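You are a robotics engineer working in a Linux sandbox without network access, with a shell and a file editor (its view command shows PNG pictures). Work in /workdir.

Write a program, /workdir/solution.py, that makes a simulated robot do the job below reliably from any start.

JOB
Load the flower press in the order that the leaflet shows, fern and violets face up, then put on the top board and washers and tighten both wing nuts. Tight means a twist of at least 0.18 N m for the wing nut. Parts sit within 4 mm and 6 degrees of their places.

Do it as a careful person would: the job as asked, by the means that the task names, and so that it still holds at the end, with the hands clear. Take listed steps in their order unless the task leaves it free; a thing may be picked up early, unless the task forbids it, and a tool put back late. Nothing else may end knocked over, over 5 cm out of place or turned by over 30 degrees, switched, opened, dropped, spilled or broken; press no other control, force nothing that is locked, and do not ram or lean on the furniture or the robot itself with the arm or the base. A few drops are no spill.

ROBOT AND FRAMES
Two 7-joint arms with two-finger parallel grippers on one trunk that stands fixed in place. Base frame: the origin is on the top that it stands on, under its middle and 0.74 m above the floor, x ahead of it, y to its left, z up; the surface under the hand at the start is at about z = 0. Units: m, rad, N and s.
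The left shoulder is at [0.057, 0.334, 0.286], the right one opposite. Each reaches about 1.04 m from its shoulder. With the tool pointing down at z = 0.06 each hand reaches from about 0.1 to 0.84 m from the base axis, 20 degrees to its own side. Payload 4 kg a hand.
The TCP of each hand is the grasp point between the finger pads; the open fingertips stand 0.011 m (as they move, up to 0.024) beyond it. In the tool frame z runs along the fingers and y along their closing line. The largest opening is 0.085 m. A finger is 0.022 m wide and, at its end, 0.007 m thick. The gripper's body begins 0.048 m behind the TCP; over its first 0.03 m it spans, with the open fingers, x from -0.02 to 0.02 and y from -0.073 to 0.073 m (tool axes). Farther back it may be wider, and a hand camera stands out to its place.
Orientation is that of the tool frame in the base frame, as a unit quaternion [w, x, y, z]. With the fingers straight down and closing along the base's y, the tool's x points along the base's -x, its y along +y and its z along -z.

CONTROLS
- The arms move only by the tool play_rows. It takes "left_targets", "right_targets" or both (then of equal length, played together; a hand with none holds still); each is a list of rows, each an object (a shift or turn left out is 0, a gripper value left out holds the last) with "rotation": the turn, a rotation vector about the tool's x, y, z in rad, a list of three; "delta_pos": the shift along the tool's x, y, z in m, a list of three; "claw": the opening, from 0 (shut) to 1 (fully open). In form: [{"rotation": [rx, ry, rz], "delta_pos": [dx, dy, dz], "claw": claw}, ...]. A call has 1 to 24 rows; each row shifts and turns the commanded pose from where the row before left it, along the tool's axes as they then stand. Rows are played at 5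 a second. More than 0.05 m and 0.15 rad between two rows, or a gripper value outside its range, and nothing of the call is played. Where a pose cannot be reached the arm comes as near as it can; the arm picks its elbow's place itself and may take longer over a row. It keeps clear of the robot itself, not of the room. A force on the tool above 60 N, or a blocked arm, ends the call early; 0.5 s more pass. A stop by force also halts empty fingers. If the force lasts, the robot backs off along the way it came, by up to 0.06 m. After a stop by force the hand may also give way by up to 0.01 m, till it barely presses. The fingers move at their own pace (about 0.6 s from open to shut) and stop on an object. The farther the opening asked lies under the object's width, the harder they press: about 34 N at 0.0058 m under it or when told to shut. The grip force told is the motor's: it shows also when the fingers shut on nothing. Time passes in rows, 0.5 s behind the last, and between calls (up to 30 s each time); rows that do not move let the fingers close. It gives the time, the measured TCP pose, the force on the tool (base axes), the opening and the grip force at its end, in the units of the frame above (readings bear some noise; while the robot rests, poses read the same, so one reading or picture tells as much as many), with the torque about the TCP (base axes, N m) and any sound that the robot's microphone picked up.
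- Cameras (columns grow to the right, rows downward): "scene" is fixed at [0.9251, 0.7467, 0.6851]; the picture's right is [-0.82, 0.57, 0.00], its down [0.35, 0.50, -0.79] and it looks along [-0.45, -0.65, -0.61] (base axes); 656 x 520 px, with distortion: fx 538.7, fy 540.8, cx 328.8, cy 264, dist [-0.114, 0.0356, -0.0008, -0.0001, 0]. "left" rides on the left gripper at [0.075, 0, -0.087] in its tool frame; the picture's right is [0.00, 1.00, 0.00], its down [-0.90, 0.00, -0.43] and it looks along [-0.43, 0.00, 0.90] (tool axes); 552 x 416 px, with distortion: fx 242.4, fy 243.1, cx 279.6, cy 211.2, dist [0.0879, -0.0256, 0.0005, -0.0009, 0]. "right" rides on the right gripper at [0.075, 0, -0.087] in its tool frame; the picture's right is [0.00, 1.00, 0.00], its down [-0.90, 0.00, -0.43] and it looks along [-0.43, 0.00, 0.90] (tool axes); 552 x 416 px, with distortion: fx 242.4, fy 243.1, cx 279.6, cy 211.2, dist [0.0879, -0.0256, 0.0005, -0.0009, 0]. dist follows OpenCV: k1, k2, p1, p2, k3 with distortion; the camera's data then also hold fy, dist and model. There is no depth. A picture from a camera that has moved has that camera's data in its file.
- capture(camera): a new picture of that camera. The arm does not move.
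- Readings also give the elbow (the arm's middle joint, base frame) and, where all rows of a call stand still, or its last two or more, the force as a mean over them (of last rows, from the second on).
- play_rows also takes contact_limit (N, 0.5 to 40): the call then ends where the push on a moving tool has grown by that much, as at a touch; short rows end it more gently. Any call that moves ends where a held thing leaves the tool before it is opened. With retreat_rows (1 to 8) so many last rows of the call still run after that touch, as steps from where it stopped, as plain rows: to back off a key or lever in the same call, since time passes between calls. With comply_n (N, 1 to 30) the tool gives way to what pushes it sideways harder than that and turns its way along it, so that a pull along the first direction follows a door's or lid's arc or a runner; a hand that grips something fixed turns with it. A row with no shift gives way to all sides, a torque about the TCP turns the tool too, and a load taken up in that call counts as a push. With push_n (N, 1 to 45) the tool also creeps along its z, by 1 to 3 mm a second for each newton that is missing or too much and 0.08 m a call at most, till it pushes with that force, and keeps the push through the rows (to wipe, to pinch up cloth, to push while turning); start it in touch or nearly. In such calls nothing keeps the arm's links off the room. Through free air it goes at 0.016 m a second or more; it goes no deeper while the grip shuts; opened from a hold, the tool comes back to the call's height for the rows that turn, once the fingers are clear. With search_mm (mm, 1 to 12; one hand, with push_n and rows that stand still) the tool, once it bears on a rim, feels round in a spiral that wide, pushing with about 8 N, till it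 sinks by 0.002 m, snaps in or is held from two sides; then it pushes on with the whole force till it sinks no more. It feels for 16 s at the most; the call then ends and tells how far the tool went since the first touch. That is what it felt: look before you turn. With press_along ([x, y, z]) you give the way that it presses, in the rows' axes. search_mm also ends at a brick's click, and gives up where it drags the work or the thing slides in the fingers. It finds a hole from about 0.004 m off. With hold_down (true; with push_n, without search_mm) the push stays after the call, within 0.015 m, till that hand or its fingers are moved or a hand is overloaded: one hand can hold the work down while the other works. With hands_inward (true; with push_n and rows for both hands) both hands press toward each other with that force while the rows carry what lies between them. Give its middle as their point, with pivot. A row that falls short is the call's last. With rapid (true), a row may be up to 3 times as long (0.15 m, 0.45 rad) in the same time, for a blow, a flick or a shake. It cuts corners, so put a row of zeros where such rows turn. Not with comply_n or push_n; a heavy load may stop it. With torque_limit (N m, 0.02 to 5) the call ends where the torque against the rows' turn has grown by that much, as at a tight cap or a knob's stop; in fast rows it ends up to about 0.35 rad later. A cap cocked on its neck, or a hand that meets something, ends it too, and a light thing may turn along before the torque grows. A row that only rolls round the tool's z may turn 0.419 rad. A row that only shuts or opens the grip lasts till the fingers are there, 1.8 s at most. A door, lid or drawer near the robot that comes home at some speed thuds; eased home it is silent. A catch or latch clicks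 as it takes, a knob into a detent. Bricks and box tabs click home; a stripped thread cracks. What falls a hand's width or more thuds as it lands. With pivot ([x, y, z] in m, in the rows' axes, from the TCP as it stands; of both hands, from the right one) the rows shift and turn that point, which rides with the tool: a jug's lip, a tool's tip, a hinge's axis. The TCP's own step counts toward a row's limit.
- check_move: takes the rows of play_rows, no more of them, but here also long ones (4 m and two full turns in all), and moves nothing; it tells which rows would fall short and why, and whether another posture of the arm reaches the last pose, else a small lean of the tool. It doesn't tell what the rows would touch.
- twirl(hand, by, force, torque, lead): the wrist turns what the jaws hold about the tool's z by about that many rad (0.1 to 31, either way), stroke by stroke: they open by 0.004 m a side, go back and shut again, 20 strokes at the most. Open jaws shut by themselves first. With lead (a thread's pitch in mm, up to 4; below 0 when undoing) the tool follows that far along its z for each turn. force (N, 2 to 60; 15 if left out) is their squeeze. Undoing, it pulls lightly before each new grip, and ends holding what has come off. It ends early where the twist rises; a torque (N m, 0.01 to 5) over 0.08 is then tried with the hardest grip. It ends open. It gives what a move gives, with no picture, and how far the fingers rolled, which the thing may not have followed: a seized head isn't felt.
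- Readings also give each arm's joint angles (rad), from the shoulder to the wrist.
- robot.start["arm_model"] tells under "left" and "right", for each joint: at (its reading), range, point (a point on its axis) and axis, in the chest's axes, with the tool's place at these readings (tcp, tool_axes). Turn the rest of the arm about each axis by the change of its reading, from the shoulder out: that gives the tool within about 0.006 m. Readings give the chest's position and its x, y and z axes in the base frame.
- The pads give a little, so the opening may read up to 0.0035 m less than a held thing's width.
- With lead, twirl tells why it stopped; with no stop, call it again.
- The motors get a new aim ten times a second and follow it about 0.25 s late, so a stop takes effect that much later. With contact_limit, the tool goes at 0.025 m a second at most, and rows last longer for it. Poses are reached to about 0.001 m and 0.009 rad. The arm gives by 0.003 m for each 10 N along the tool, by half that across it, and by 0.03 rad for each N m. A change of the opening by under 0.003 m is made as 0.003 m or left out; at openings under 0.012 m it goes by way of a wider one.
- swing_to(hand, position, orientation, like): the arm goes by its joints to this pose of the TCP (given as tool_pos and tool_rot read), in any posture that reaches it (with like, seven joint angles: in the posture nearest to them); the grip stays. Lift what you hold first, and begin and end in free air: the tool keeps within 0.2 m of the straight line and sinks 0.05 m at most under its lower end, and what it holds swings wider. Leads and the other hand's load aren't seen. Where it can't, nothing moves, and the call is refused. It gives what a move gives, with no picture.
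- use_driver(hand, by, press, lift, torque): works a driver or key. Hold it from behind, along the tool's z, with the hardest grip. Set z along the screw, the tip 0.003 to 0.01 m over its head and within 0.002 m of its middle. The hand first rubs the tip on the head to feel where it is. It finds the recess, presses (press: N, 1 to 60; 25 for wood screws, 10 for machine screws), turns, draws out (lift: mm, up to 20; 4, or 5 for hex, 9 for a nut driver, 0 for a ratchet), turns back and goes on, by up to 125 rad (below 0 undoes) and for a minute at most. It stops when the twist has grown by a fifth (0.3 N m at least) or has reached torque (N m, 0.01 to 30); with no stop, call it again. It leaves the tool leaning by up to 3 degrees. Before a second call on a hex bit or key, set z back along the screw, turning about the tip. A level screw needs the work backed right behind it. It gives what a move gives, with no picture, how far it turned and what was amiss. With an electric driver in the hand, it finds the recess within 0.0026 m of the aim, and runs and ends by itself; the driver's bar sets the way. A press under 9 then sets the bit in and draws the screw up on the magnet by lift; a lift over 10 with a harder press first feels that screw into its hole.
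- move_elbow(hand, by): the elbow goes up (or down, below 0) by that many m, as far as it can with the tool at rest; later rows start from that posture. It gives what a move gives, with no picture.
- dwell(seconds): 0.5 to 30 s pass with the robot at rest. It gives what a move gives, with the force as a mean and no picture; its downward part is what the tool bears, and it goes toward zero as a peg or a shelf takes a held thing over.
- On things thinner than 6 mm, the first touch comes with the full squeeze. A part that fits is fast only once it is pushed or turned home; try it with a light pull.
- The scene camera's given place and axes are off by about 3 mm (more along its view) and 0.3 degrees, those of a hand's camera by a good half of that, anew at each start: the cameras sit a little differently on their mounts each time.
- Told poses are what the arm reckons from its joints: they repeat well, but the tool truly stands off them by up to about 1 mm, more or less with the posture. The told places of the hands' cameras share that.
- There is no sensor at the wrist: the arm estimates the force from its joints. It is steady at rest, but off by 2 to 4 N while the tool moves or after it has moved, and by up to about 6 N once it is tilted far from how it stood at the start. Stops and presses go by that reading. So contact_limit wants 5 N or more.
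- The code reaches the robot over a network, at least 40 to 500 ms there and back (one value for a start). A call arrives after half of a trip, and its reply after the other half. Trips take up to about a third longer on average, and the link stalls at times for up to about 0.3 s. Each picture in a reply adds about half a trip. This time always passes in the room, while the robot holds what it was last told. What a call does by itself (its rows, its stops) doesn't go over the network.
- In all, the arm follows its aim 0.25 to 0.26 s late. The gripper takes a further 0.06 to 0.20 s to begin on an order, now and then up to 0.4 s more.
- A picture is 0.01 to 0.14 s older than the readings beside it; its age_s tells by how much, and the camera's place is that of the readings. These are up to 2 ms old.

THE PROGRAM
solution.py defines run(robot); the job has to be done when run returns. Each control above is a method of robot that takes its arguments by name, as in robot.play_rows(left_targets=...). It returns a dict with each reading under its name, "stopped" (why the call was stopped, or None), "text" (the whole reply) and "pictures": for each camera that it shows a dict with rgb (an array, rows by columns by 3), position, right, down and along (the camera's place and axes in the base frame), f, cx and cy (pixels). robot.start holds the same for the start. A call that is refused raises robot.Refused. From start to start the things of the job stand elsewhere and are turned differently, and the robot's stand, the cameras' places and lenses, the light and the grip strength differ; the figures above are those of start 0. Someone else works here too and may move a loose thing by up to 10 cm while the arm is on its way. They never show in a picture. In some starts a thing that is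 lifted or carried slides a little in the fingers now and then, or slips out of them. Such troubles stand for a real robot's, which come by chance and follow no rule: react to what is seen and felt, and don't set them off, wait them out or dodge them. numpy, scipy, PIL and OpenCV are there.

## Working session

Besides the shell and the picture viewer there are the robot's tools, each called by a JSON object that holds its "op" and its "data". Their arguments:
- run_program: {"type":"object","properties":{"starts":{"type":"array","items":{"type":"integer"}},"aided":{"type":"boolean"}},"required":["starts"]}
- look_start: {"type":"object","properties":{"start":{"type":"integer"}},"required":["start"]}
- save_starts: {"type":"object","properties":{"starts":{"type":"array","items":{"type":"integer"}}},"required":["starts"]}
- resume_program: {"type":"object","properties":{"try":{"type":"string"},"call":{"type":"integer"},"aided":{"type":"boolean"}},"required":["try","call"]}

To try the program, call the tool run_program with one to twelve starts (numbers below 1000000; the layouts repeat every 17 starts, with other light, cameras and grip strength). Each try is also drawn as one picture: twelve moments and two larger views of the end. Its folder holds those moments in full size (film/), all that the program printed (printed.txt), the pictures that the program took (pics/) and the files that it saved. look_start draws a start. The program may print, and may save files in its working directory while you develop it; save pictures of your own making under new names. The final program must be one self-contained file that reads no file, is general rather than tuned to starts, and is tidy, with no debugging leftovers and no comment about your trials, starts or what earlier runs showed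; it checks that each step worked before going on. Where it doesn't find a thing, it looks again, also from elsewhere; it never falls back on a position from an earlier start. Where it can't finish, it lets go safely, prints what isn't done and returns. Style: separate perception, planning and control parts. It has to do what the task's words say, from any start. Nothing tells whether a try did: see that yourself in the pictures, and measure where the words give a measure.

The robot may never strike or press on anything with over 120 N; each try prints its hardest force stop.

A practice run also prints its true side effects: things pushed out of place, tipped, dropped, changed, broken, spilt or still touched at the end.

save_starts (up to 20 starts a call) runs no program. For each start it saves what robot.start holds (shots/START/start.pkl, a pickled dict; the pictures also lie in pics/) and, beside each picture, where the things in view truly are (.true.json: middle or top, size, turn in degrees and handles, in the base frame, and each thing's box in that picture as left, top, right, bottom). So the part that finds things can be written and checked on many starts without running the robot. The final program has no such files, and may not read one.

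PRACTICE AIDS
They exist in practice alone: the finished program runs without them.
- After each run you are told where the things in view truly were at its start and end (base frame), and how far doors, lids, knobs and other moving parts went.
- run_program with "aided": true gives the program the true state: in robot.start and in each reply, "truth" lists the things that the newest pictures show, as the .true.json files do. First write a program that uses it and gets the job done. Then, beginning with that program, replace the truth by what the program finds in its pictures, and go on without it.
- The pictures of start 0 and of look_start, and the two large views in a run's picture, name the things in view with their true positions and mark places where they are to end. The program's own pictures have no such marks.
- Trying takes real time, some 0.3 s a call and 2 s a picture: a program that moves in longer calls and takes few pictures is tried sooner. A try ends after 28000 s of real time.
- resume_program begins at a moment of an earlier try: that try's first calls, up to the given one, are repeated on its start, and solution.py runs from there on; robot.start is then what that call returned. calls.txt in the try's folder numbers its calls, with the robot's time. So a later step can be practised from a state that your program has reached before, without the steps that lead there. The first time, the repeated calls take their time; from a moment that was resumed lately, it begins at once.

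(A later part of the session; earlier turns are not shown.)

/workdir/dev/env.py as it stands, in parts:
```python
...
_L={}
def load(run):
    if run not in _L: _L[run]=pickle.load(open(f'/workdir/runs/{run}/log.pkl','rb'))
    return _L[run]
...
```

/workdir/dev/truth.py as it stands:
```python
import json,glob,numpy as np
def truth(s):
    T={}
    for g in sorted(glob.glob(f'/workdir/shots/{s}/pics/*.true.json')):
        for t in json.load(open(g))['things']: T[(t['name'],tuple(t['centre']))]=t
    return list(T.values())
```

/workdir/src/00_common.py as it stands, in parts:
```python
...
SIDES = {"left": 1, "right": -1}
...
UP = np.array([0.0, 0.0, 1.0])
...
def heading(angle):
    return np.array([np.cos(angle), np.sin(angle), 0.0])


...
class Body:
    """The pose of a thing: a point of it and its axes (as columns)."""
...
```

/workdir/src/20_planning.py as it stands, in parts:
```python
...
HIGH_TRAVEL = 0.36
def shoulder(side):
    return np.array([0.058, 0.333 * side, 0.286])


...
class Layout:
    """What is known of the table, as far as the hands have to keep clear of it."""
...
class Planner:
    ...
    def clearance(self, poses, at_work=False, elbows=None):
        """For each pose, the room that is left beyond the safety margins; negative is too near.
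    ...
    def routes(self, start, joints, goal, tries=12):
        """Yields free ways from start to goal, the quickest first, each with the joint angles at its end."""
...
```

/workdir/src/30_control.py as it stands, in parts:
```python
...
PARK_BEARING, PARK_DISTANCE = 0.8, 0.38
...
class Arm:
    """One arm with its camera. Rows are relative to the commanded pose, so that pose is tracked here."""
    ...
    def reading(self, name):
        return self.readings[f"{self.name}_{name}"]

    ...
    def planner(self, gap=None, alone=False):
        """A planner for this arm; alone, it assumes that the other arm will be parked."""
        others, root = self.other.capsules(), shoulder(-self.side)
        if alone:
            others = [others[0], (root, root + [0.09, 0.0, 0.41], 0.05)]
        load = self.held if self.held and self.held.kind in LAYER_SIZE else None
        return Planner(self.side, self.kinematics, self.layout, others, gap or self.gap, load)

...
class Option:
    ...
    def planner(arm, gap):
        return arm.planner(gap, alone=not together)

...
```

View /workdir/runs/036_start16/film.png

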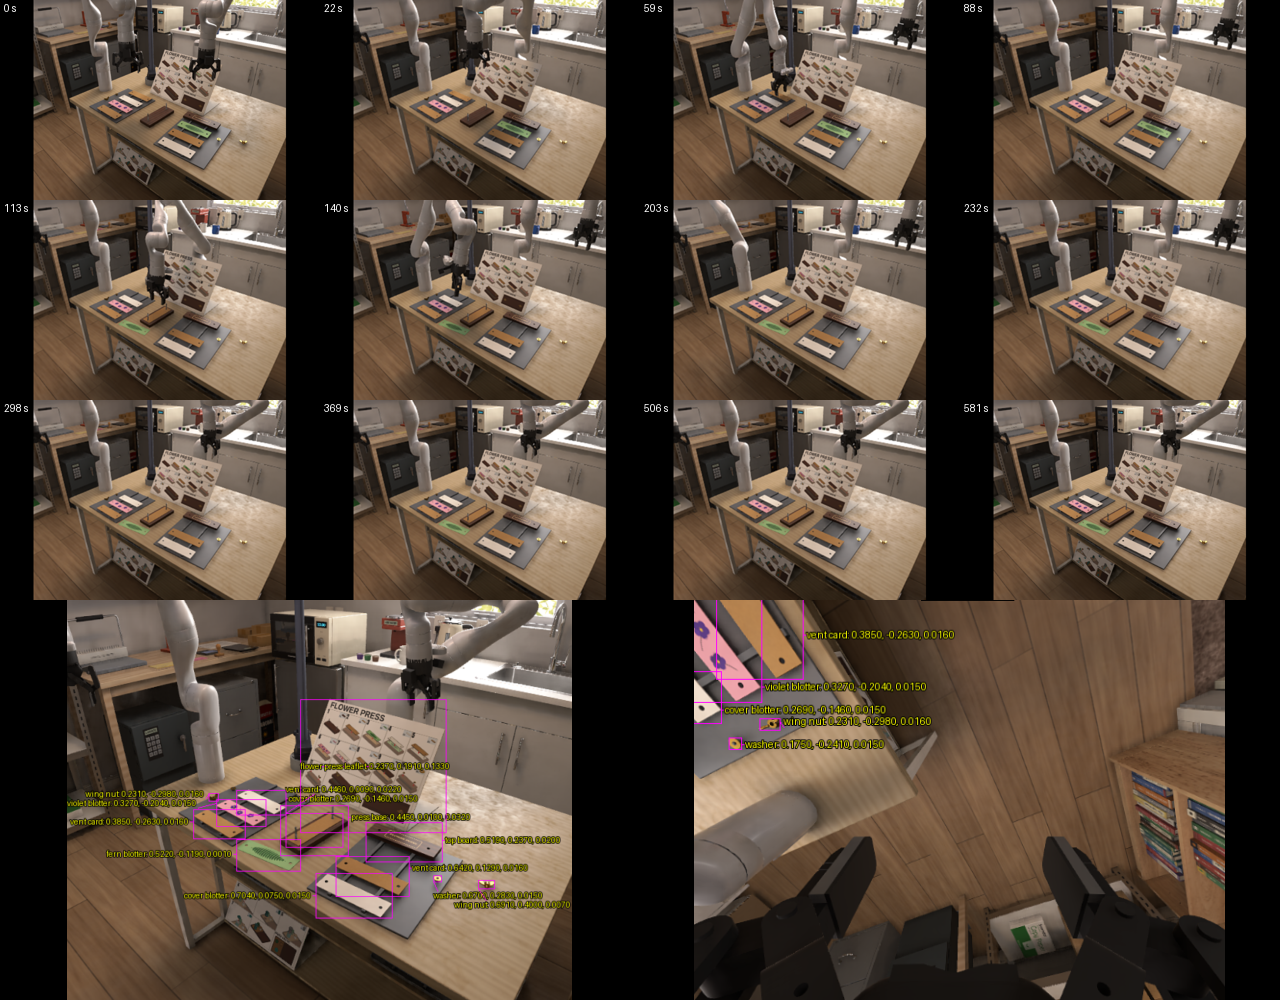

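```bash
cd /workdir; grep -n "feels_tight" -B6 runs/036_start14/trace.txt | grep -v "stop stopped" | sed 's/stopped in row.*measured one/STOP/' | cut -c1-170; grep -n "seen_on_stud.*wing" runs/036_start14/trace.txt | cut -c1-170; awk '/INJECTED washer/{f=1} f' runs/036_start0/trace.txt | grep -v "move_elbow\|brass_spots\|begin  ->" | cut -c1-200 | head -70
```

```text
327- 564.3 w 1556 spin right -3.1416 0.0480 -> None [451.3 -43.   78.6][-45.   0.  -0.] gap 0.0475 Tz -0.1 F [-0.1, 1.1, -0.5] j7 1.012
329- 567.1 w 1580 spin right 3.1416 0.0000 -> STOP [451.2 -42.3  78.8][-157.5    0.4    0.3] gap 0.0124 Tz -0.17 F [-0.1, 1.6, 1.2] j7 0.094
330- 567.9 w 1585 spin right 0.0800 -> None [451.2 -42.3  78.8][-161.6    0.4    0.3] gap 0.0124 Tz -0.03 F [-0.2, 1.7, 0.4] j7 0.033
331- 568.7 w 1590 spin right 0.0800 -> None [451.2 -42.3  78.8][-166.4    0.4    0.3] gap 0.0124 Tz -0.03 F [-0.4, 2.7, -0.4] j7 -0.035
332- 569.4 w 1594 spin right 0.0800 -> None [451.2 -42.4  78.8][-170.8    0.4    0.3] gap 0.0124 Tz 0.01 F [-0.1, 2.1, -0.2] j7 -0.099
333: 569.4 w 1594 feels_tight right 1.7770 -0.0900 -> False 
335- 570.6 w 1603 spin right 0.9370 0.0000 -> STOP [450.1 -44.   78.8][-177.3    0.     0.5] gap 0.0127 Tz -0.12 F [-0.3, 0.6, 0.2] j7 -0.143
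336- 571.5 w 1609 spin right 0.0800 -> None [450.1 -43.6  78.8][-181.4   -0.     0.3] gap 0.0124 Tz 0.17 F [-0.2, 1.8, 1.0] j7 -0.202
337- 572.3 w 1614 spin right 0.0800 -> None [450.1 -43.6  78.8][-185.8   -0.     0.3] gap 0.0124 Tz 0.17 F [1.1, 1.5, 0.1] j7 -0.267
338- 573.1 w 1619 spin right 0.0800 -> None [450.  -43.6  78.8][-190.4   -0.     0.3] gap 0.0124 Tz 0.19 F [-0.4, 2.8, 0.4] j7 -0.333
339- 573.9 w 1626 spin right 0.0800 -> None [449.2 -43.9  79. ][-194.4   -0.1    0.5] gap 0.0132 Tz 0.53 F [-1.5, -0.6, 0.8] j7 -0.391
340: 573.9 w 1626 feels_tight right 1.4326 -0.0900 -> True 
--
379- 688.2 w 2136 spin left 3.1416 0.0000 -> None [363.1  72.9  77.8][45.  -0.3  0.1] gap 0.0127 Tz -0.08 F [-0.3, 1.5, 1.3] j7 0.742
380- 691.4 w 2158 spin left -3.1416 0.0480 -> None [363.1  71.5  79. ][225.3   0.1  -0.3] gap 0.0475 Tz -0.15 F [-0.4, 0.6, 0.7] j7 -0.6
382- 693.6 w 2175 spin left 3.1416 0.0000 -> STOP [363.2  73.2  78.2][175.    0.5   0.6] gap 0.0127 Tz -0.04 F [1.1, 0.5, 0.5] j7 -0.216
383- 694.4 w 2184 spin left 0.0800 -> None [363.5  73.5  78.2][171.4   0.6   0.7] gap 0.0135 Tz 0.32 F [3.5, -0.8, 0.0] j7 -0.168
384- 695.2 w 2191 spin left 0.0800 -> None [364.2  74.7  78.1][166.8   0.5   1. ] gap 0.0135 Tz 0.45 F [4.7, 1.5, -0.4] j7 -0.112
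385: 695.2 w 2191 feels_tight left 2.8688 -0.1100 -> True 
--
416- 750.1 w 2325 lower right [445.  -45.4  78.5][187.2   0.    0. ] -> -0.0007 err [ 0.6  0.3 -0.7][-0.   0.1 -0.1] F[-0.9, 3.0, -1.0]
418- 752.0 w 2334 spin right 0.9103 0.0000 -> STOP [443.7 -46.5  78.7][-207.7   -0.2   -0.1] gap 0.0127 Tz -0.09 F [0.7, 1.3, -0.1] j7 -0.426
419- 752.8 w 2339 spin right 0.0800 -> None [442.  -45.   78.6][-211.8   -0.4    0.2] gap 0.0124 Tz 0.15 F [-1.9, 3.1, 0.9] j7 -0.487
420- 753.6 w 2345 spin right 0.0800 -> None [442.8 -46.8  79. ][-216.3   -0.4    0.2] gap 0.0124 Tz 0.33 F [-1.0, 1.0, 0.9] j7 -0.552
421- 754.4 w 2353 spin right 0.0800 -> None [441.6 -46.6  78.9][-219.8   -0.3   -0.2] gap 0.0132 Tz 0.75 F [-4.6, -2.1, 1.4] j7 -0.614
422: 754.4 w 2353 feels_tight right 0.9030 -0.0200 -> True 
264: 419.4 w  838 seen_on_stud (V66) wing nut 0 -> <wing nut [450.9 -42.1  55.9] y-138.4 t0.0 r0 s0.77> 
290: 457.6 w  900 seen_on_stud (V75) wing nut 1 -> <wing nut [356.3  65.7  56. ] y-137.8 t0.0 r0 s0.69> 
299: 472.9 w  920 seen_on_stud (V77,V78) wing nut 0 -> <wing nut [451.  -42.1  55. ] y-138.2 t0.0 r0 s0.66> 
352: 604.3 w 1746 seen_on_stud (V80,V81) wing nut 1 -> <wing nut [362.1  71.3  55.8] y-142.8 t0.0 r0 s0.69> 
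393: 710.0 w 2277 seen_on_stud (V83,V84) wing nut 0 -> <wing nut [445.  -45.7  49.7] y-173.2 t0.0 r0 s0.68> 
400: 715.8 w 2286 seen_on_stud (V86,V87) wing nut 1 -> <wing nut [365.4  74.   50.2] y-169.0 t0.0 r0 s0.65> 
412: 743.6 w 2317 seen_on_stud (V89,V90) wing nut 0 -> <wing nut [445.  -45.4  50.5] y-172.8 t0.0 r0 s0.69> 
 350.1 w  605 INJECTED washer [ 0.6 -0.   0. ]
 350.1 w  605 !! put_on_stud False washer Trouble injected drop
 351.6 w  608 measure_press V46 -> True <press base [450.2  79.7  20. ] y89.5 t0.0 r0 s0.97>
 351.6 w  608 seen_on_stud (V46) washer 0 -> None 
 351.6 w  608 seen_on_stud (V46) washer 1 -> None 
 357.5 w  617 measure_brass left <washer [561.9 -13.5  11.2] y0.0 t0.0 r0 s0.97> [561.9 -13.5  92. ][45.  0.  0.] -> <washer [568.8 -14.3   0. ] y-0.1 t0.0 r0 s0.89> 
 362.0 w  625 measure_brass left <washer [568.8 -14.3   0. ] y-0.1 t0.0 r0 s0.89> [583.6   0.5  88.7][44.9 19.5 -0. ] -> <washer [568.4 -14.2   0. ] y-0.0 t0.0 r0 s0.90> 
 365.1 w  629 settle left [567.9 -14.7  49.4][45.  19.5  0. ] -> None err [ 0.2  0.3 -0.1][-0.1 -0.1 -0.2]
 366.5 w  631 lower left [567.9 -14.7  30.4][45.  19.5  0. ] -> -0.0005 err [ 0.1 -0.8 -0.5][-0.2  0.  -0.2] F[-1.3, 0.1, 1.3]
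 368.6 w  633 lower left [567.9 -14.7  18.4][45.  19.5  0. ] -> 0.0074 err [ 0.6 -1.   7.4][ 0.2 -0.2 -0.1] F[-2.0, 1.3, 0.0]
 374.4 w  640 shut left 0.0180 0.0142 -> None gap 0.0148 F 0.0 [568.  -15.3  26.1][45.3 19.4 -0. ]
 374.4 w  640 hold left <washer [568.4 -14.2   0. ] y-0.0 t0.0 r0 s0.90> 0.0000 -> None <washer [-9.7  0.  24.3] y180.0 t160.6 r-19 s0.90>
 377.5 w  644 !! close_on left Grasp([567.9 -14.7  27.4][45.  19.5  0. ] feel=True c93) <washer [568.4 -14.2   0. ] y-0.0 t0.0 r0 s0.90> Trouble the fingers did not shut on it squarely
 377.5 w  644 !! lift  Trouble the fingers did not shut on it squarely
 377.5 w  644 !! put_on_stud True washer Trouble the fingers did not shut on it squarely
 392.4 w  661 measure_press V52 -> True <press base [451.9  80.5  20. ] y89.7 t0.0 r0 s1.00>
 392.4 w  661 seen_on_stud (V52) washer 0 -> None 
 392.4 w  661 seen_on_stud (V52) washer 1 -> None 
 396.7 w  668 measure_brass right <washer [634.9  -9.4  11.2] y0.0 t0.0 r0 s0.94> [634.9  -9.4  92. ][300.   0.   0.] -> <washer [644.6 -18.5   0. ] y0.0 t0.0 r0 s0.93> 
 402.9 w  677 measure_brass right <washer [644.6 -18.5   0. ] y0.0 t0.0 r0 s0.93> [650.  -38.7  88.7][-75.   19.5  -0. ] -> <washer [644.7 -19.    0. ] y0.0 t0.0 r0 s0.88> 
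 406.6 w  682 settle right [644.5 -18.3  49.4][-75.   19.5   0. ] -> None err [ 0.1  0.1 -0. ][ 0.2 -0.1  0. ]
 407.9 w  683 lower right [644.5 -18.3  30.4][-75.   19.5   0. ] -> -0.0002 err [ 0.3 -0.1 -0.2][ 0.2 -0.1  0. ] F[0.1, 0.0, 3.6]
 410.1 w  686 lower right [644.5 -18.3  18.4][-75.   19.5   0. ] -> 0.0071 err [-0.  -0.3  7.1][-0.4 -0.1  0.2] F[0.2, -0.6, 2.9]
 416.3 w  698 shut right 0.0180 0.0142 -> None gap 0.0164 F 16.9 [644.7 -18.4  25.8][-75.4  19.4  -0. ]
 416.3 w  698 hold right <washer [644.7 -19.    0. ] y0.0 t0.0 r0 s0.88> 0.0000 -> None <washer [-9.1  0.  24.1] y180.0 t160.6 r-19 s0.88>
 417.5 w  701 close_on right Grasp([644.5 -18.3  27.4][-75.   19.5   0. ] feel=True c93) <washer [644.7 -19.    0. ] y0.0 t0.0 r0 s0.88> -> None gap 0.0164 F 18.0 J [ 0.2  1.1 -0.3  1.  -0.   1.   1.5
 418.7 w  703 lift  -> None <washer [-9.1  0.  24.1] y180.0 t160.6 r-19 s0.88>
 418.7 w  708     stop stopped in row 5 (right hand): the held thing left the tool; the commanded pose is now the measured one
 420.6 w  708 !! begin  Trouble the washer slipped out of the right hand
 420.6 w  708 !! put_on_stud True washer Trouble the washer slipped out of the right hand
 422.0 w  710 measure_press V57 -> True <press base [451.8  80.7  20. ] y89.7 t0.0 r0 s1.00>
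 422.0 w  710 seen_on_stud (V57) washer 0 -> None 
 422.0 w  710 seen_on_stud (V57) washer 1 -> None 
 428.3 w  719 measure_brass right <washer [ 425.7 -286.7   11.2] y0.0 t0.0 r0 s1.00> [ 425.7 -286.7   92. ][180.   0.   0.] -> <washer [ 427.5 -285.7   14.2] y-0.0 t0.0 r0 s0.89> 
 431.3 w  723 settle right [ 427.5 -285.7   55.8][180.   0.  -0.] -> None err [-0.4  0.3  0.1][0.  0.1 0. ]
 432.9 w  725 lower right [ 427.5 -285.7   33.8][180.   0.  -0.] -> -0.0006 err [-0.4  0.1 -0.6][0.  0.1 0. ] F[-0.3, -0.8, 2.3]
 435.9 w  731 shut right 0.0180 0.0000 -> None gap 0.018 F 33.6 [ 427.1 -285.6   33.5][-180.     0.1   -0. ]
 435.9 w  731 hold right <washer [ 427.5 -285.7   14.2] y-0.0 t0.0 r0 s0.89> 0.0000 -> None <washer [ 0.3  0.  19.3] y180.0 t179.9 r-0 s0.89>
 435.9 w  731 close_on right Grasp([ 427.5 -285.7   33.8][180.   0.  -0.] feel=False c0) <washer [ 427.5 -285.7   14.2] y-0.0 t0.0 r0 s0.89> -> None gap 0.018 F 33.6 J [ 0.3  0.6  0.2  2.1 -0.3  0.4  
 437.9 w  735 lift  -> None <washer [ 0.3  0.  19.3] y180.0 t179.9 r-0 s0.89>
 441.8 w  744 watch_held right -> (V60,0.0008) <washer [-0.3  0.4 18.9] y-180.0 t180.0 r-0 s0.97> p0.1
 441.8 w  744 measure_press V60 -> True <press base [451.8  80.5  20. ] y89.8 t0.0 r0 s1.00>
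 443.2 w  748 watch_held right -> (V61,0.0002) <washer [-0.1  0.5 19. ] y-180.0 t180.0 r-0 s0.92> p0.1
 443.2 w  748 pinpoint_stud V61 0 False -> <stud [452.    8.5  64. ] y89.8 t0.0 r0 s0.88> <press base [452.3  80.5  20. ] y89.8 t0.0 r0 s1.00>
 444.3 w  751 watch_held right -> (V62,0.0001) <washer [-0.2  0.4 19. ] y-180.0 t180.0 r-0 s0.96> p0.1
 446.1 w  755 settle right [451.6   8.7  88. ][-90.2   0.1  -0. ] -> None err [-0.2 -0.1 -0.2][-0.2 -0.   0.1]
 447.8 w  760 lower right [451.6   8.7  73. ][-90.2   0.1  -0. ] -> -0.0000 err [-0.3 -0.1 -0. ][-0.2 -0.   0.1] F[-0.3, -0.9, 2.5]
 447.8 w  760 watch_held right -> (V63,0.0003) <washer [ 0.1  0.4 19.2] y-180.0 t180.0 r-0 s0.80> p0.1
 447.8 w  760 has_gone_on right -0.0000 -> True 
 449.8 w  764 let_go right -> None [-0.  -0.   0.1][-0.1 -0.   0.1] gap 0.0316
 450.8 w  766 seen_on_stud (V64) washer 0 -> <washer [452.5   9.   48.9] y89.8 t0.0 r0 s0.73> 
 450.8 w  766 put_on_stud True washer -> None ======
 450.8 w  766 @call 357 put_on_stud washer
 454.0 w  771 measure_brass right <washer [506.1  60.5  11.2] y0.0 t0.0 r0 s0.66> [506.1  60.5  92. ][270.   0.   0.] -> <washer [509.3  54.    0. ] y0.0 t0.0 r0 s0.86> 
 454.0 w  772 !! begin  NoWay no arm can get there
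 462.2 w  783 measure_brass right <wing nut [ 496.1 -301.     3.5] y0.0 t0.0 r0 s1.00> [ 496.1 -301.    92. ][180.   0.   0.] -> <wing nut [ 490.4 -295.9   14.6] y64.7 t94.0 r-20 s0.91> 
 471.0 w  795 measure_brass left <wing nut [500.7 479.3   3.5] y0.0 t0.0 r0 s0.99> [500.7 479.3  92. ][150.   0.   0.] -> <wing nut [501.  478.6   6. ] y-172.3 t0.0 r0 s0.76> 
 480.5 w  808 measure_brass left <washer [509.3  54.    0. ] y0.0 t0.0 r0 s0.86> [509.3  54.   80.8][105.   0.   0.] -> <washer [507.5  54.7   0. ] y0.0 t0.0 r0 s0.91> 
 480.5 w  810 !! begin  NoWay no arm can get there
 489.4 w  822 measure_brass left <washer [507.5  54.7   0. ] y0.0 t0.0 r0 s0.91> [507.5  54.7  80.8][165.   0.   0.] -> <washer [507.4  54.4   0. ] y0.0 t0.0 r0 s0.88> 
 489.4 w  823 !! begin  NoWay no arm can get there
 499.1 w  837 measure_brass left <washer [507.4  54.4   0. ] y0.0 t0.0 r0 s0.88> [507.4  54.4  80.8][120.   0.   0.] -> <washer [507.5  54.6   0. ] y0.0 t0.0 r0 s0.91> 
 499.1 w  838 !! begin  NoWay no arm can get there
 506.9 w  849 !! measure_brass left <washer [480.8  39.9  52.4] y0.0 t0.0 r0 s0.86> [480.8  39.9 133.2][195.   0.   0.] NotThere no brass part lies where one was expected
 510.6 w  854 measure_brass left <washer [507.5  54.6   0. ] y0.0 t0.0 r0 s0.91> [507.5  54.6  80.8][225.   0.   0.] -> <washer [507.2  54.1   0. ] y-0.1 t0.0 r0 s0.90> 
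 510.6 w  856 !! begin  NoWay no arm can get there
 520.9 w  869 measure_brass left <washer [507.2  54.1   0. ] y-0.1 t0.0 r0 s0.90> [507.2  54.1  80.8][135.   0.   0.] -> <washer [507.3  54.7   0. ] y0.0 t0.0 r0 s0.91> 
 520.9 w  870 !! begin  NoWay no arm can get there
 530.2 w  883 measure_brass left <washer [507.3  54.7   0. ] y0.0 t0.0 r0 s0.91> [507.3  54.7  80.8][165.   0.   0.] -> <washer [507.4  54.4   0. ] y0.0 t0.0 r0 s0.89> 
 530.2 w  884 !! begin  NoWay no arm can get there
```

```bash
cd /workdir; awk '/INJECTED vent/{f=1} f' runs/036_start5/trace.txt | grep -v "move_elbow\|brass_spots\|begin  ->\|settle\|lower\|check:" | cut -c1-210 | grep -v "^ *[0-9.]* w *[0-9]* \(hold\|lift\|let_go\|has_gone\|@call\)" | awk '/load_layer False fern/{s=1} /INJECTED washer/{s=0} !s' | head -100
```

```text
  74.2 w   98 INJECTED vent card [ 0.5 -0.1  0. ]
  74.2 w   98 !! load_layer False vent card Trouble injected drop
  78.9 w  104 measure_press V6 -> True <press base [416.   -6.1  20. ] y112.2 t0.0 r0 s1.00>
  78.9 w  104 note_stacked V6 vent card -> False 
  94.0 w  124 find_fallen (V8,V9) <leaflet [291.8 131.4   0. ] y42.3 t60.0 r0 s0.89> <vent card [ 535. -115.   10.] y55.0 t0.0 r0 s0.96> -> <vent card [ 519.8 -118.7    2.3] y53.6 t7.3 r0 s0.94> 
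  94.0 w  124 examine_layer <vent card [ 535. -115.   10.] y55.0 t0.0 r0 s0.96> -> <vent card [ 519.8 -118.7    2.3] y53.6 t7.3 r0 s0.94> 
  94.0 w  124 !! begin  NoWay no arm can get there
  99.9 w  133 find_fallen (V10,V11) <leaflet [291.8 131.4   0. ] y42.3 t60.0 r0 s0.89> <vent card [ 640. -185.   45.] y30.0 t0.0 r0 s0.52> -> <vent card [ 520.  -118.5    5.2] y54.2 t5.5 r-1 s0.83> 
  99.9 w  133 examine_layer <vent card [ 640. -185.   45.] y30.0 t0.0 r0 s0.52> -> <vent card [ 520.  -118.5    5.2] y54.2 t5.5 r-1 s0.83> 
 104.9 w  140 !! begin  NoWay no arm can get there
 119.7 w  161 find_fallen (V15,V16) <leaflet [291.8 131.4   0. ] y42.3 t60.0 r0 s0.89> <vent card [ 510. -120.   45.] y55.0 t0.0 r0 s0.78> -> <vent card [ 520.8 -118.3    4. ] y54.3 t3.4 r-1 s0.93> 
 119.7 w  161 examine_layer <vent card [ 510. -120.   45.] y55.0 t0.0 r0 s0.78> -> <vent card [ 520.8 -118.3    4. ] y54.3 t3.4 r-1 s0.93> 
 124.3 w  168 !! begin  NoWay no arm can get there
 133.6 w  182 find_fallen (V19,V20) <leaflet [291.8 131.4   0. ] y42.3 t60.0 r0 s0.89> <vent card [ 525. -135.   45.] y55.0 t0.0 r0 s0.66> -> <vent card [ 520.1 -118.4    3.6] y53.8 t8.8 r0 s0.86> 
 133.6 w  182 examine_layer <vent card [ 525. -135.   45.] y55.0 t0.0 r0 s0.66> -> <vent card [ 520.1 -118.4    3.6] y53.8 t8.8 r0 s0.86> 
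 133.6 w  182 !! begin  NoWay no arm can get there
 215.7 w  287 shut left 0.0500 0.0000 -> None gap 0.0499 F 42.2 [ 353.8 -260.7   31. ][43.1  0.   0.1]
 215.7 w  287 close_on left Grasp([ 353.9 -260.7   30.6][42.8  0.  -0. ] feel=False c0) <vent card [ 353.9 -260.7   17.1] y42.8 t0.0 r0 s1.00> -> None gap 0.0499 F 42.2 J [ 0.9  1.2 -0.5  0.9  0.5  1.2  1. ]
 220.7 w  301 watch_held left -> (V29,0.0009) <vent card [ 0.4  0.4 13.7] y-179.6 t179.0 r-0 s0.97> p0.4
 220.7 w  301 measure_press V29 -> True <press base [417.9  -7.3  20. ] y112.0 t0.0 r0 s1.00>
 228.5 w  318 watch_held left -> (V30,0.0005) <vent card [ 0.2  0.3 13.5] y-179.5 t178.6 r-0 s1.00> p0.5
 238.6 w  337 measure_press V31 -> True <press base [417.9  -7.1  20. ] y111.9 t0.0 r0 s0.97>
 238.6 w  337 note_stacked V31 vent card -> True 
 238.6 w  337 load_layer True vent card -> None ======
 250.9 w  356 shut left 0.0500 0.0000 -> None gap 0.0499 F 43.0 [599.3 202.9  30.7][48.2 -0.2 -0.2]
 250.9 w  356 close_on left Grasp([599.5 202.6  31. ][48.1  0.  -0. ] feel=False c0) <fern blotter [599.5 202.6  16.5] y48.1 t0.0 r0 s1.00> -> None gap 0.0499 F 43.0 J [ 0.1  0.9 -0.2  1.4  0.2  0.8  1.9]
 255.5 w  368 watch_held left -> (V33,0.0011) <fern blotter [-0.2  0.4 14.7] y-179.8 t180.0 r-0 s0.96> p0.0
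 255.5 w  368 measure_press V33 -> True <press base [418.   -7.2  20. ] y111.9 t0.0 r0 s1.00>
 260.9 w  381 watch_held left -> (V34,0.0008) <fern blotter [-0.4  0.3 14.2] y-179.7 t180.0 r-0 s0.94> p0.2
 271.6 w  401 measure_press V35 -> True <press base [418.  -7.  20.] y112.0 t0.0 r0 s1.00>
 271.6 w  402 note_stacked V35 fern blotter -> True 
1122.5 w 1641 INJECTED washer [ 0.5 -0.1  0. ]
1122.5 w 1641 !! put_on_stud False washer Trouble injected drop
1125.3 w 1646 measure_press V151 -> False <press base [413.6  -1.4  20. ] y111.8 t0.0 r0 s1.00>
1127.7 w 1649 measure_press V152 -> True <press base [413.6  -1.4  20. ] y111.8 t0.0 r0 s1.00>
1127.7 w 1649 seen_on_stud (V152) washer 0 -> None 
1127.7 w 1649 seen_on_stud (V152) washer 1 -> None 
1133.8 w 1658 measure_brass left <washer [ 144.  -232.1   11.2] y0.0 t0.0 r0 s1.00> [ 144.  -232.1   92. ][240.   0.   0.] -> <washer [ 144.5 -233.    14.2] y-0.0 t0.0 r0 s0.89> 
1143.7 w 1672 shut left 0.0180 0.0000 -> None gap 0.0167 F 43.5 [ 144.5 -233.3   33.6][240.1  -0.    0.2]
1143.7 w 1672 close_on left Grasp([ 144.5 -233.    33.8][-120.    0.   -0.] feel=False c0) <washer [ 144.5 -233.    14.2] y-0.0 t0.0 r0 s0.89> -> None gap 0.0167 F 43.5 J [ 1.5  0.9  0.2  1.4 -0.2  0.9 -2.3]
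1148.1 w 1684 watch_held left -> (V155,0.0008) <washer [-0.3  0.3 19. ] y-180.0 t180.0 r0 s0.96> p-0.0
1148.1 w 1684 measure_press V155 -> True <press base [413.5  -1.6  20. ] y111.8 t0.0 r0 s1.00>
1150.3 w 1690 watch_held left -> (V156,0.0001) <washer [-0.3  0.4 19. ] y-180.0 t179.6 r0 s0.97> p-0.0
1150.3 w 1690 pinpoint_stud V156 1 False -> <stud [387.   64.6  64. ] y111.8 t0.0 r0 s0.88> <press base [413.7  -2.3  20. ] y111.8 t0.0 r0 s1.00>
1152.1 w 1695 watch_held left -> (V157,0.0001) <washer [-0.2  0.3 19.1] y-180.0 t179.1 r0 s0.95> p-0.0
1159.9 w 1720 watch_held left -> (V158,0.0003) <washer [-0.1  0.5 19.2] y-180.0 t178.5 r0 s0.78> p-0.0
1164.2 w 1734 seen_on_stud (V159) washer 1 -> <washer [387.1  64.7  49. ] y111.8 t0.0 r0 s0.74> 
1164.2 w 1734 put_on_stud True washer -> None ======
1170.5 w 1744 measure_brass left <washer [495.  -88.7  11.2] y0.0 t0.0 r0 s0.55> [495.  -88.7  92. ][225.   0.   0.] -> <washer [500.6 -98.3   0. ] y-0.0 t0.0 r0 s0.82> 
1177.4 w 1754 measure_brass left <washer [500.6 -98.3   0. ] y-0.0 t0.0 r0 s0.82> [480.3 -92.8  88.7][165.   19.5  -0. ] -> <washer [500.2 -98.1   0. ] y0.0 t0.0 r0 s0.88> 
1182.9 w 1762 measure_brass left <washer [500.2 -98.1   0. ] y0.0 t0.0 r0 s0.88> [480.  -92.7  88.7][165.   19.5  -0. ] -> <washer [500.2 -98.    0. ] y0.0 t0.0 r0 s0.87> 
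1188.3 w 1771 measure_brass left <washer [500.2 -98.    0. ] y0.0 t0.0 r0 s0.87> [480.  -92.6  88.7][165.   19.5  -0. ] -> <washer [500.3 -98.1   0. ] y-0.0 t0.0 r0 s0.88> 
1193.9 w 1780 measure_brass left <washer [500.3 -98.1   0. ] y-0.0 t0.0 r0 s0.88> [480.1 -92.6  88.7][165.   19.5  -0. ] -> <washer [500.3 -98.    0. ] y0.0 t0.0 r0 s0.87> 
1214.8 w 1808 shut left 0.0180 0.0142 -> None gap 0.0124 F 0.1 [505.7 -98.7  27.4][165.   10.   -0.1]
1219.3 w 1813 !! close_on left Grasp([504.8 -99.2  26.6][165.    9.7  -0. ] feel=True c155) <washer [500.3 -98.    0. ] y0.0 t0.0 r0 s0.87> Trouble the fingers did not shut on it squarely
1219.3 w 1813 !! lift  Trouble the fingers did not shut on it squarely
1219.3 w 1813 !! put_on_stud False washer Trouble the fingers did not shut on it squarely
1222.9 w 1818 measure_press V170 -> True <press base [413.6  -2.   20. ] y111.9 t0.0 r0 s1.00>
1222.9 w 1818 seen_on_stud (V170) washer 0 -> None 
1228.0 w 1825 measure_brass left <washer [496.7 -94.5  11.2] y0.0 t0.0 r0 s0.77> [496.7 -94.5  92. ][120.   0.   0.] -> <washer [500.2 -96.8   0. ] y0.0 t0.0 r0 s0.89> 
1234.2 w 1834 measure_brass left <washer [500.2 -96.8   0. ] y0.0 t0.0 r0 s0.89> [485.4 -82.   88.7][135.   19.5  -0. ] -> <washer [500.7 -97.2   0. ] y-0.0 t0.0 r0 s0.90> 
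1249.9 w 1853 shut left 0.0180 0.0142 -> None gap 0.0139 F 0.4 [501.8 -97.9  27.8][135.1  19.6  -0. ]
1254.0 w 1858 !! close_on left Grasp([501.2 -97.8  27.4][135.   19.5  -0. ] feel=True c101) <washer [500.7 -97.2   0. ] y-0.0 t0.0 r0 s0.90> Trouble the fingers did not shut on it squarely
1254.0 w 1858 !! lift  Trouble the fingers did not shut on it squarely
1254.0 w 1858 !! put_on_stud True washer Trouble the fingers did not shut on it squarely
1268.1 w 1875 measure_press V176 -> True <press base [411.8  -0.7  20. ] y112.0 t0.0 r0 s0.99>
1268.1 w 1875 seen_on_stud (V176) washer 0 -> None 
1274.5 w 1884 measure_brass right <washer [493.8 -87.4  11.2] y0.0 t0.0 r0 s0.50> [493.8 -87.4  92. ][300.   0.   0.] -> <washer [499.1 -96.2   0. ] y0.0 t0.0 r0 s0.90> 
1282.8 w 1895 measure_brass right <washer [499.1 -96.2   0. ] y0.0 t0.0 r0 s0.90> [ 513.9 -111.    88.7][-45.   19.5  -0. ] -> <washer [498.5 -96.2   0. ] y0.0 t0.0 r0 s0.92> 
1297.6 w 1917 shut right 0.0180 0.0142 -> None gap 0.0164 F 16.1 [497.9 -95.1  25.9][-45.   19.2  -0. ]
1299.2 w 1920 close_on right Grasp([498.  -95.7  27.4][-45.   19.5  -0. ] feel=True c93) <washer [498.5 -96.2   0. ] y0.0 t0.0 r0 s0.92> -> None gap 0.0164 F 16.2 J [ 0.   0.9 -0.5  1.5  0.1  0.9  1.9]
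1302.4 w 1932     stop stopped in row 4 (right hand): the held thing left the tool; the commanded pose is now the measured one
1304.6 w 1932 !! begin  Trouble the washer slipped out of the right hand
1304.6 w 1932 !! put_on_stud True washer Trouble the washer slipped out of the right hand
1306.6 w 1935 measure_press V181 -> True <press base [411.8  -0.4  20. ] y112.1 t0.0 r0 s1.00>
1306.6 w 1935 seen_on_stud (V181) washer 0 -> None 
1313.2 w 1944 measure_brass right <washer [405.4  -1.2  52.4] y0.0 t0.0 r0 s0.99> [405.4  -1.2 133.2][210.   0.   0.] -> <washer [406.4  -3.2  49.9] y-0.4 t10.7 r-10 s0.77> 
1323.3 w 2051     stop stopped in row 13 (right hand): the force on the tool passed its limit at 60 N (the readings are from after the stop); the commanded pose is now the m
1328.4 w 2064 shut right 0.0180 0.0142 -> None gap 0.0143 F 0.0 [409.9  -0.4  75.1][-150.4    8.7    1. ]
1333.4 w 2076 !! close_on right Grasp([410.3  -1.3  75. ][-150.3    8.9    1. ] feel=True c86) <washer [406.4  -3.2  49.9] y-0.4 t10.7 r-10 s0.77> Trouble the fingers did not shut on it squarely
1333.4 w 2076 !! lift  Trouble the fingers did not shut on it squarely
1333.4 w 2076 !! put_on_stud True washer Trouble the fingers did not shut on it squarely
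1338.9 w 2083 measure_press V184 -> True <press base [411.8  -1.   20. ] y112.1 t0.0 r0 s0.99>
1338.9 w 2083 seen_on_stud (V184) washer 0 -> None 
1346.1 w 2094 measure_brass right <washer [408.9  -9.8  52.4] y0.0 t0.0 r0 s1.00> [408.9  -9.8 133.2][90.  0.  0.] -> <washer [408.7  -8.2  48.2] y-0.0 t0.0 r0 s0.84> 
1352.0 w 2103 measure_brass right <washer [408.7  -8.2  48.2] y-0.0 t0.0 r0 s0.84> [408.7  12.7 136.9][90.  19.5 -0. ] -> <washer [408.9  -8.2  48.2] y-0.0 t0.0 r0 s0.86> 
1366.6 w 2224 shut right 0.0180 0.0142 -> None gap 0.0124 F 0.4 [408.8  -7.6  75.6][-270.    19.3    0.1]
1371.2 w 2237 !! close_on right Grasp([408.9  -9.   75.6][90.  19.5  0. ] feel=True c93) <washer [408.9  -8.2  48.2] y-0.0 t0.0 r0 s0.86> Trouble the fingers did not shut on it squarely
1371.2 w 2237 !! lift  Trouble the fingers did not shut on it squarely
1371.2 w 2237 !! put_on_stud True washer Trouble the fingers did not shut on it squarely
1388.0 w 2257 measure_press V190 -> True <press base [411.9  -0.9  20. ] y112.1 t0.0 r0 s1.00>
1388.0 w 2257 seen_on_stud (V190) washer 0 -> None 
1394.4 w 2265 measure_brass right <washer [407.7  -7.9  52.4] y0.0 t0.0 r0 s0.98> [407.7  -7.9 133.2][270.   0.   0.] -> <washer [408.8  -9.7  48.2] y-0.0 t0.0 r0 s0.82> 
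1402.1 w 2276 measure_brass right <washer [408.8  -9.7  48.2] y-0.0 t0.0 r0 s0.82> [403.3 -29.9 136.9][-105.    19.5   -0. ] -> <washer [407.8 -10.7  48.2] y0.0 t0.0 r0 s0.81> 
1417.5 w 2400 shut right 0.0180 0.0142 -> None gap 0.0161 F 16.7 [408.  -10.4  74.4][-104.9   19.6   -0.1]
1418.9 w 2409 close_on right Grasp([408.   -9.9  75.6][-105.    19.5   -0. ] feel=True c93) <washer [407.8 -10.7  48.2] y0.0 t0.0 r0 s0.81> -> None gap 0.0161 F 16.3 J [ 0.4  0.6 -0.2  2.  -0.4  0.3  1. ]
1420.2 w 2420     stop stopped in row 1 (right hand): the held thing left the tool; the commanded pose is now the measured one
1421.6 w 2420 !! begin  Trouble the washer slipped out of the right hand
1421.6 w 2420 !! put_on_stud True washer Trouble the washer slipped out of the right hand
1426.8 w 2431 measure_press V195 -> True <press base [412.1  -1.5  20. ] y112.1 t0.0 r0 s1.00>
```

View /workdir/runs/036_start5/film.png

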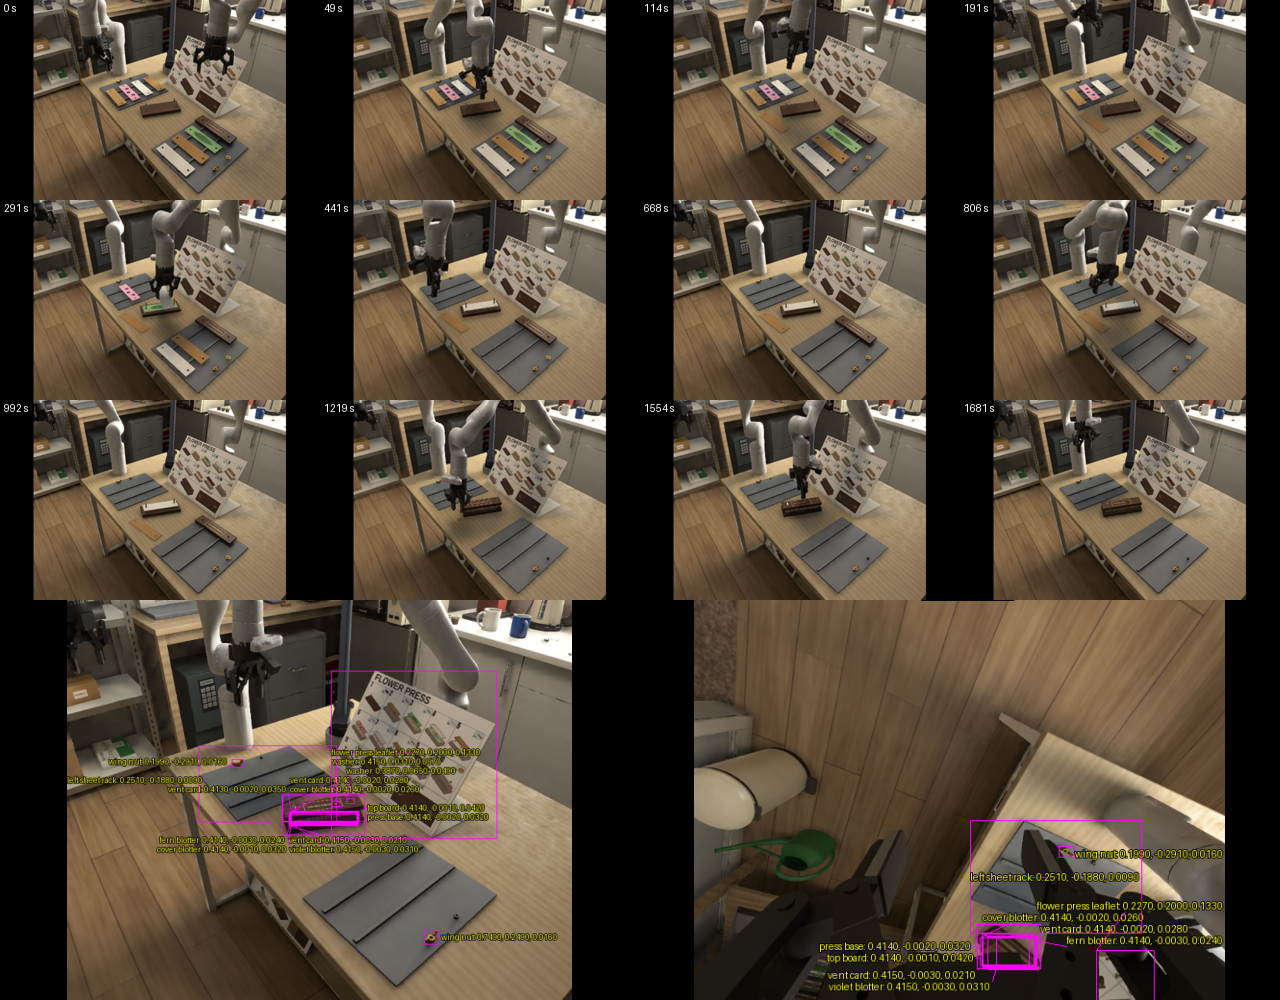

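```bash
cd /workdir; tail -32 runs/036_start5/trace.txt | grep -v "brass_spots" | cut -c1-200; python3 - <<'E'
exec(open('/workdir/dev/env.py').read())
for run in ('036_start16','036_start5'):
    L=load(run)
    for i in list(range(len(L)))[-16:]:
        rd=L[i][2]; print(run,i,L[i][0],rd['time_s'],np.array(rd['left_joint angles']),np.array(rd['left_tool_pos']),np.array(rd['left_elbow']))
    _L.clear()
E
tail -5 runs/036_start16/calls.txt | cut -c1-300
```

```text
1578.1 w 2608 begin  -> Opt(left [470.3 355.2 287.4][240.   11.5   0. ] c2) 
1583.0 w 2614 begin  -> Opt(left [671.2   0.  288.8][180.   25.2   0. ] c3) 
1587.1 w 2619 begin  -> Opt(left [ 431.5 -116.    97. ][225.   0.   0.] c0) 
1590.5 w 2625 measure_brass left <washer [481.  -66.5  11.2] y0.0 t0.0 r0 s0.67> [481.  -66.5  92. ][225.   0.   0.] -> <washer [415.6  30.1  55.2] y-11.9 t51.1 r44 s0.66> 
1604.8 w 2645 begin  -> Opt(left [378.7  15.2 173.3][ 33.4 -60.7   5.1] c167) 
1607.1 w 2649 measure_brass left <washer [415.6  30.1  55.2] y-11.9 t51.1 r44 s0.66> [354.   -1.6 109.8][ 33.4 -60.7   5.1] -> <washer [419.8  33.3  56. ] y-9.2 t60.4 r18 s0.78> 
1618.0 w 2661 begin  -> Opt(left [333.  -45.  104.1][-98.3  59.9 -10. ] c210) 
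1620.1 w 2666 !! measure_brass left <washer [419.8  33.3  56. ] y-9.2 t60.4 r18 s0.78> [394.9 -36.  104.1][-98.3  59.9 -10. ] NotThere no brass part lies where one was expected
1620.1 w 2672     move_elbow None 
1633.5 w 2681 begin  -> Opt(left [214.4 344.9 288.8][60.  25.2  0. ] c3) 
1633.5 w 2685     move_elbow None 
1641.9 w 2691 begin  -> Opt(left [470.3  35.2 287.4][240.   11.5   0. ] c2) 
1641.9 w 2695     move_elbow None 
1647.5 w 2697 begin  -> Opt(left [220.3  35.2 287.4][240.   11.5   0. ] c2) 
1647.5 w 2707 !! begin  NoWay no arm can get there
1660.0 w 2719 begin  -> Opt(left [ 450.  -196.2  262.5][270.   -5.7   0. ] c8) 
1669.6 w 2730 begin  -> Opt(left [ 138.1 -215.1   76.7][45.  40.1  0. ] c28) 
1671.7 w 2735 !! measure_brass left <washer [  68.4 -284.9   11.2] y0.0 t0.0 r0 s0.96> [  98.  -255.2   76.7][45.  40.1  0. ] NotThere no brass part lies where one was expected
1680.4 w 2744 begin  -> Opt(left [ 261.9 -212.8  262.5][240.   -5.7   0. ] c8) 
1680.4 w 2745 !! put_on_stud True washer Trouble the next part is nowhere to be seen or out of reach
036_start16 20 right 142.7 [-0.1   0.19  0.89  1.53 -0.15  1.49 -0.95] [0.32 0.61 0.36] [0.14 0.35 0.7 ]
036_start16 21 right 146.1 [-0.1   0.19  0.89  1.53 -0.15  1.49 -0.95] [0.32 0.61 0.36] [0.14 0.35 0.7 ]
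036_start16 22 right 150.5 [-0.1   0.19  0.89  1.53 -0.15  1.49 -0.95] [0.32 0.61 0.36] [0.14 0.35 0.7 ]
036_start16 23 right 154.0 [-0.1   0.19  0.89  1.53 -0.15  1.49 -0.95] [0.32 0.61 0.36] [0.14 0.35 0.7 ]
036_start16 24 right 158.5 [-0.1   0.19  0.89  1.53 -0.15  1.49 -0.95] [0.32 0.61 0.36] [0.14 0.35 0.7 ]
036_start16 25 right 169.4 [-0.1   0.19  0.89  1.53 -0.15  1.49 -0.95] [0.32 0.61 0.36] [0.14 0.35 0.7 ]
036_start16 26 left 182.9 [ 0.57  0.27  0.67  1.67  0.01  1.34 -2.01] [0.43 0.36 0.29] [0.16 0.27 0.69]
036_start16 27 left 186.1 [ 0.27  0.57  0.7   1.34 -0.44  1.3  -2.18] [0.59 0.38 0.26] [0.28 0.28 0.64]
036_start16 28 left 196.1 [ 0.98  0.46  2.06  2.12 -0.34  1.71 -2.94] [0.21 0.35 0.29] [0.18 0.18 0.66]
036_start16 29 scene 202.9 [-0.07  0.21  0.94  1.53 -0.17  1.49 -0.93] [0.32 0.61 0.36] [0.15 0.34 0.7 ]
036_start16 30 right 210.6 [-0.07  0.21  0.94  1.53 -0.17  1.49 -0.93] [0.32 0.61 0.36] [0.15 0.34 0.7 ]
036_start16 31 scene 218.3 [-0.07  0.21  0.94  1.53 -0.17  1.49 -0.93] [0.32 0.61 0.36] [0.15 0.34 0.7 ]
036_start16 32 right 224.1 [-0.07  0.21  0.94  1.53 -0.17  1.49 -0.93] [0.32 0.61 0.36] [0.15 0.34 0.7 ]
036_start16 33 right 226.4 [-0.07  0.21  0.94  1.53 -0.17  1.49 -0.93] [0.32 0.61 0.36] [0.15 0.34 0.7 ]
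036_start16 34 left 233.9 [-0.15  0.18  0.77  1.8  -0.11  1.02 -0.1 ] [0.34 0.64 0.29] [0.14 0.35 0.7 ]
036_start16 35 left 247.6 [-1.14  0.83 -2.41  2.2   0.44  1.8   2.73] [0.18 0.36 0.29] [0.17 0.62 0.57]
036_start5 220 left 1574.2 [ 0.47  0.71  0.47  1.03  0.11  1.29 -1.2 ] [0.68 0.29 0.29] [0.31 0.21 0.6 ]
036_start5 221 left 1578.1 [ 0.46  0.21  0.48  1.73  0.08  1.12 -1.07] [0.47 0.36 0.29] [0.14 0.3  0.7 ]
036_start5 222 left 1583.0 [ 0.67  0.69  0.14  1.01  0.15  1.08 -0.62] [0.67 0.   0.29] [0.27 0.17 0.61]
036_start5 223 left 1587.1 [ 0.98  0.84  0.19  1.29 -0.16  1.04 -1.55] [ 0.43 -0.12  0.1 ] [0.24 0.07 0.57]
036_start5 224 left 1590.5 [ 0.83  0.56  0.2   1.72 -0.14  0.88 -1.36] [0.41 0.03 0.13] [0.21 0.17 0.64]
036_start5 225 left 1604.8 [ 1.19  0.78 -0.3   1.85  1.17  1.45  0.4 ] [0.38 0.01 0.17] [0.17 0.06 0.59]
036_start5 226 left 1607.1 [ 1.26  0.93 -0.29  1.81  1.17  1.43  0.27] [ 0.35 -0.    0.11] [0.17 0.01 0.54]
036_start5 227 left 1618.0 [ 1.53  1.26  0.63  0.97  0.13  1.77 -2.4 ] [ 0.33 -0.05  0.1 ] [ 0.08 -0.07  0.41]
036_start5 228 left 1620.1 [ 1.42  1.29  0.65  0.9   0.17  1.75 -2.32] [ 0.4  -0.04  0.1 ] [ 0.13 -0.07  0.4 ]
036_start5 229 left 1633.5 [ 1.    0.46  2.07  2.12 -0.34  1.72 -2.95] [0.21 0.34 0.29] [0.18 0.18 0.66]
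036_start5 230 left 1641.9 [ 1.28  0.66  1.03  1.28 -0.35  1.46 -1.37] [0.47 0.04 0.29] [0.14 0.08 0.62]
036_start5 231 left 1647.5 [ 1.57  0.18  0.42  1.76  0.09  1.33 -2.22] [0.22 0.04 0.29] [0.07 0.25 0.7 ]
036_start5 232 left 1660.0 [ 1.05  0.87  0.46  0.7  -0.41  1.56 -2.33] [ 0.45 -0.2   0.26] [0.23 0.05 0.56]
036_start5 233 left 1669.6 [ 0.5   1.06 -0.96  1.8   0.36  0.35  1.  ] [ 0.14 -0.22  0.08] [0.38 0.16 0.5 ]
036_start5 234 left 1671.7 [ 0.66  1.06 -0.92  1.73  0.34  0.33  0.93] [ 0.1  -0.26  0.08] [0.35 0.11 0.5 ]
036_start5 235 left 1680.4 [ 1.37  0.65  0.4   1.12 -0.33  1.37 -2.05] [ 0.26 -0.21  0.26] [0.12 0.08 0.62]
411 576.6 s move_elbow
412 577.8 s move_elbow
413 578.9 s move_elbow
414 580.1 s move_elbow
415 581.3 s move_elbow
```

```bash
cd /workdir; cat > dev/stuck.py <<'E'
exec(open('/workdir/dev/env.py').read())
def unplain(x):
    if isinstance(x,tuple): return Body(np.array(x[1]),np.array(x[2]),x[3],x[4]) if x[0]=='B' else np.array(x[1])
    if isinstance(x,list): return [unplain(i) for i in x]
    return x
def setup(run,i,s):
    L=Layout(); S=pickle.load(open(f'/workdir/runs/{run}/states.pkl','rb')); S=S[max(S)]
    for k,v in S['layout'].items(): setattr(L,k,unplain(v))
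    rd=dict(pickle.load(open(f'/workdir/shots/{s}/start.pkl','rb'))); rd.update(load(run)[i][2])
    arms=[Arm(None,n,rd,L) for n in SIDES]; arms[0].other,arms[1].other=arms[::-1]; return L,arms
if __name__=='__main__':
  for run,i,s in (('036_start5',235,5),('036_start16',35,16)):
    L,(a,b)=setup(run,i,s); bearing=a.side*PARK_BEARING
    place=(shoulder(a.side)+PARK_DISTANCE*heading(bearing))*[1,1,0]+HIGH_TRAVEL*UP
    pl=a.planner(); print(run,a.command,a.joints,'room',pl.clearance(a.command)*1000,pl.clearance(a.command,False,np.array([a.reading('elbow')]))*1000,'right',b.command)
    for roll in (np.clip(a.roll,2.0,2*np.pi-2),np.pi,a.roll):
        goal=np.array([*place,bearing+a.side*roll,0,0]); print(' ',roll,pl.clearance(goal)*1000,[np.array(w)[:,:4].round(2).tolist() for w,j in itertools.islice(pl.routes(a.command,a.joints,goal),1)])
    _L.clear()
E
python3 dev/stuck.py; tail -12 runs/036_start5/calls.txt; tail -5 runs/036_start5/printed.txt
```

```text
036_start5 [ 0.26 -0.21  0.26 -2.09 -0.1  -0.  ] [ 1.37  0.65  0.4   1.12 -0.33  1.37 -2.05] room [109.36] [109.36] right [ 0.33 -0.6   0.36  1.21  0.   -0.  ]
  4.283185307179586 [172.03] []
  3.141592653589793 [173.39] []
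  5.1875926535897925 [160.25] []
036_start16 [ 0.18  0.36  0.29 -1.04  0.2  -0.01] [-1.14  0.83 -2.41  2.2   0.44  1.8   2.73] room [11.21] [-21.56] right [ 0.32 -0.61  0.36 -2.79  0.    0.  ]
  2.0 [159.21] []
  3.141592653589793 [172.68] []
  0.40659265358979324 [184.35] []
1006 1660.0 s play_rows
1007 1660.4 s capture
1008 1661.8 s check_move
1009 1667.6 s play_rows
1010 1669.6 s play_rows
1011 1670.0 s capture
1012 1671.7 s play_rows
1013 1672.0 s capture
1014 1673.2 s check_move
1015 1678.9 s play_rows
1016 1680.4 s play_rows
1017 1680.8 s capture
Trouble: the next part is nowhere to be seen or out of reach.
Trouble: the next part is nowhere to be seen or out of reach.
Trouble: the left arm cannot get out of the way.
Giving up, as a step failed 9 times. Not done: putting on the washers, putting on the wing nuts, tightening the wing nuts.
robot time 1680.4 cpu 167 pics 236
```

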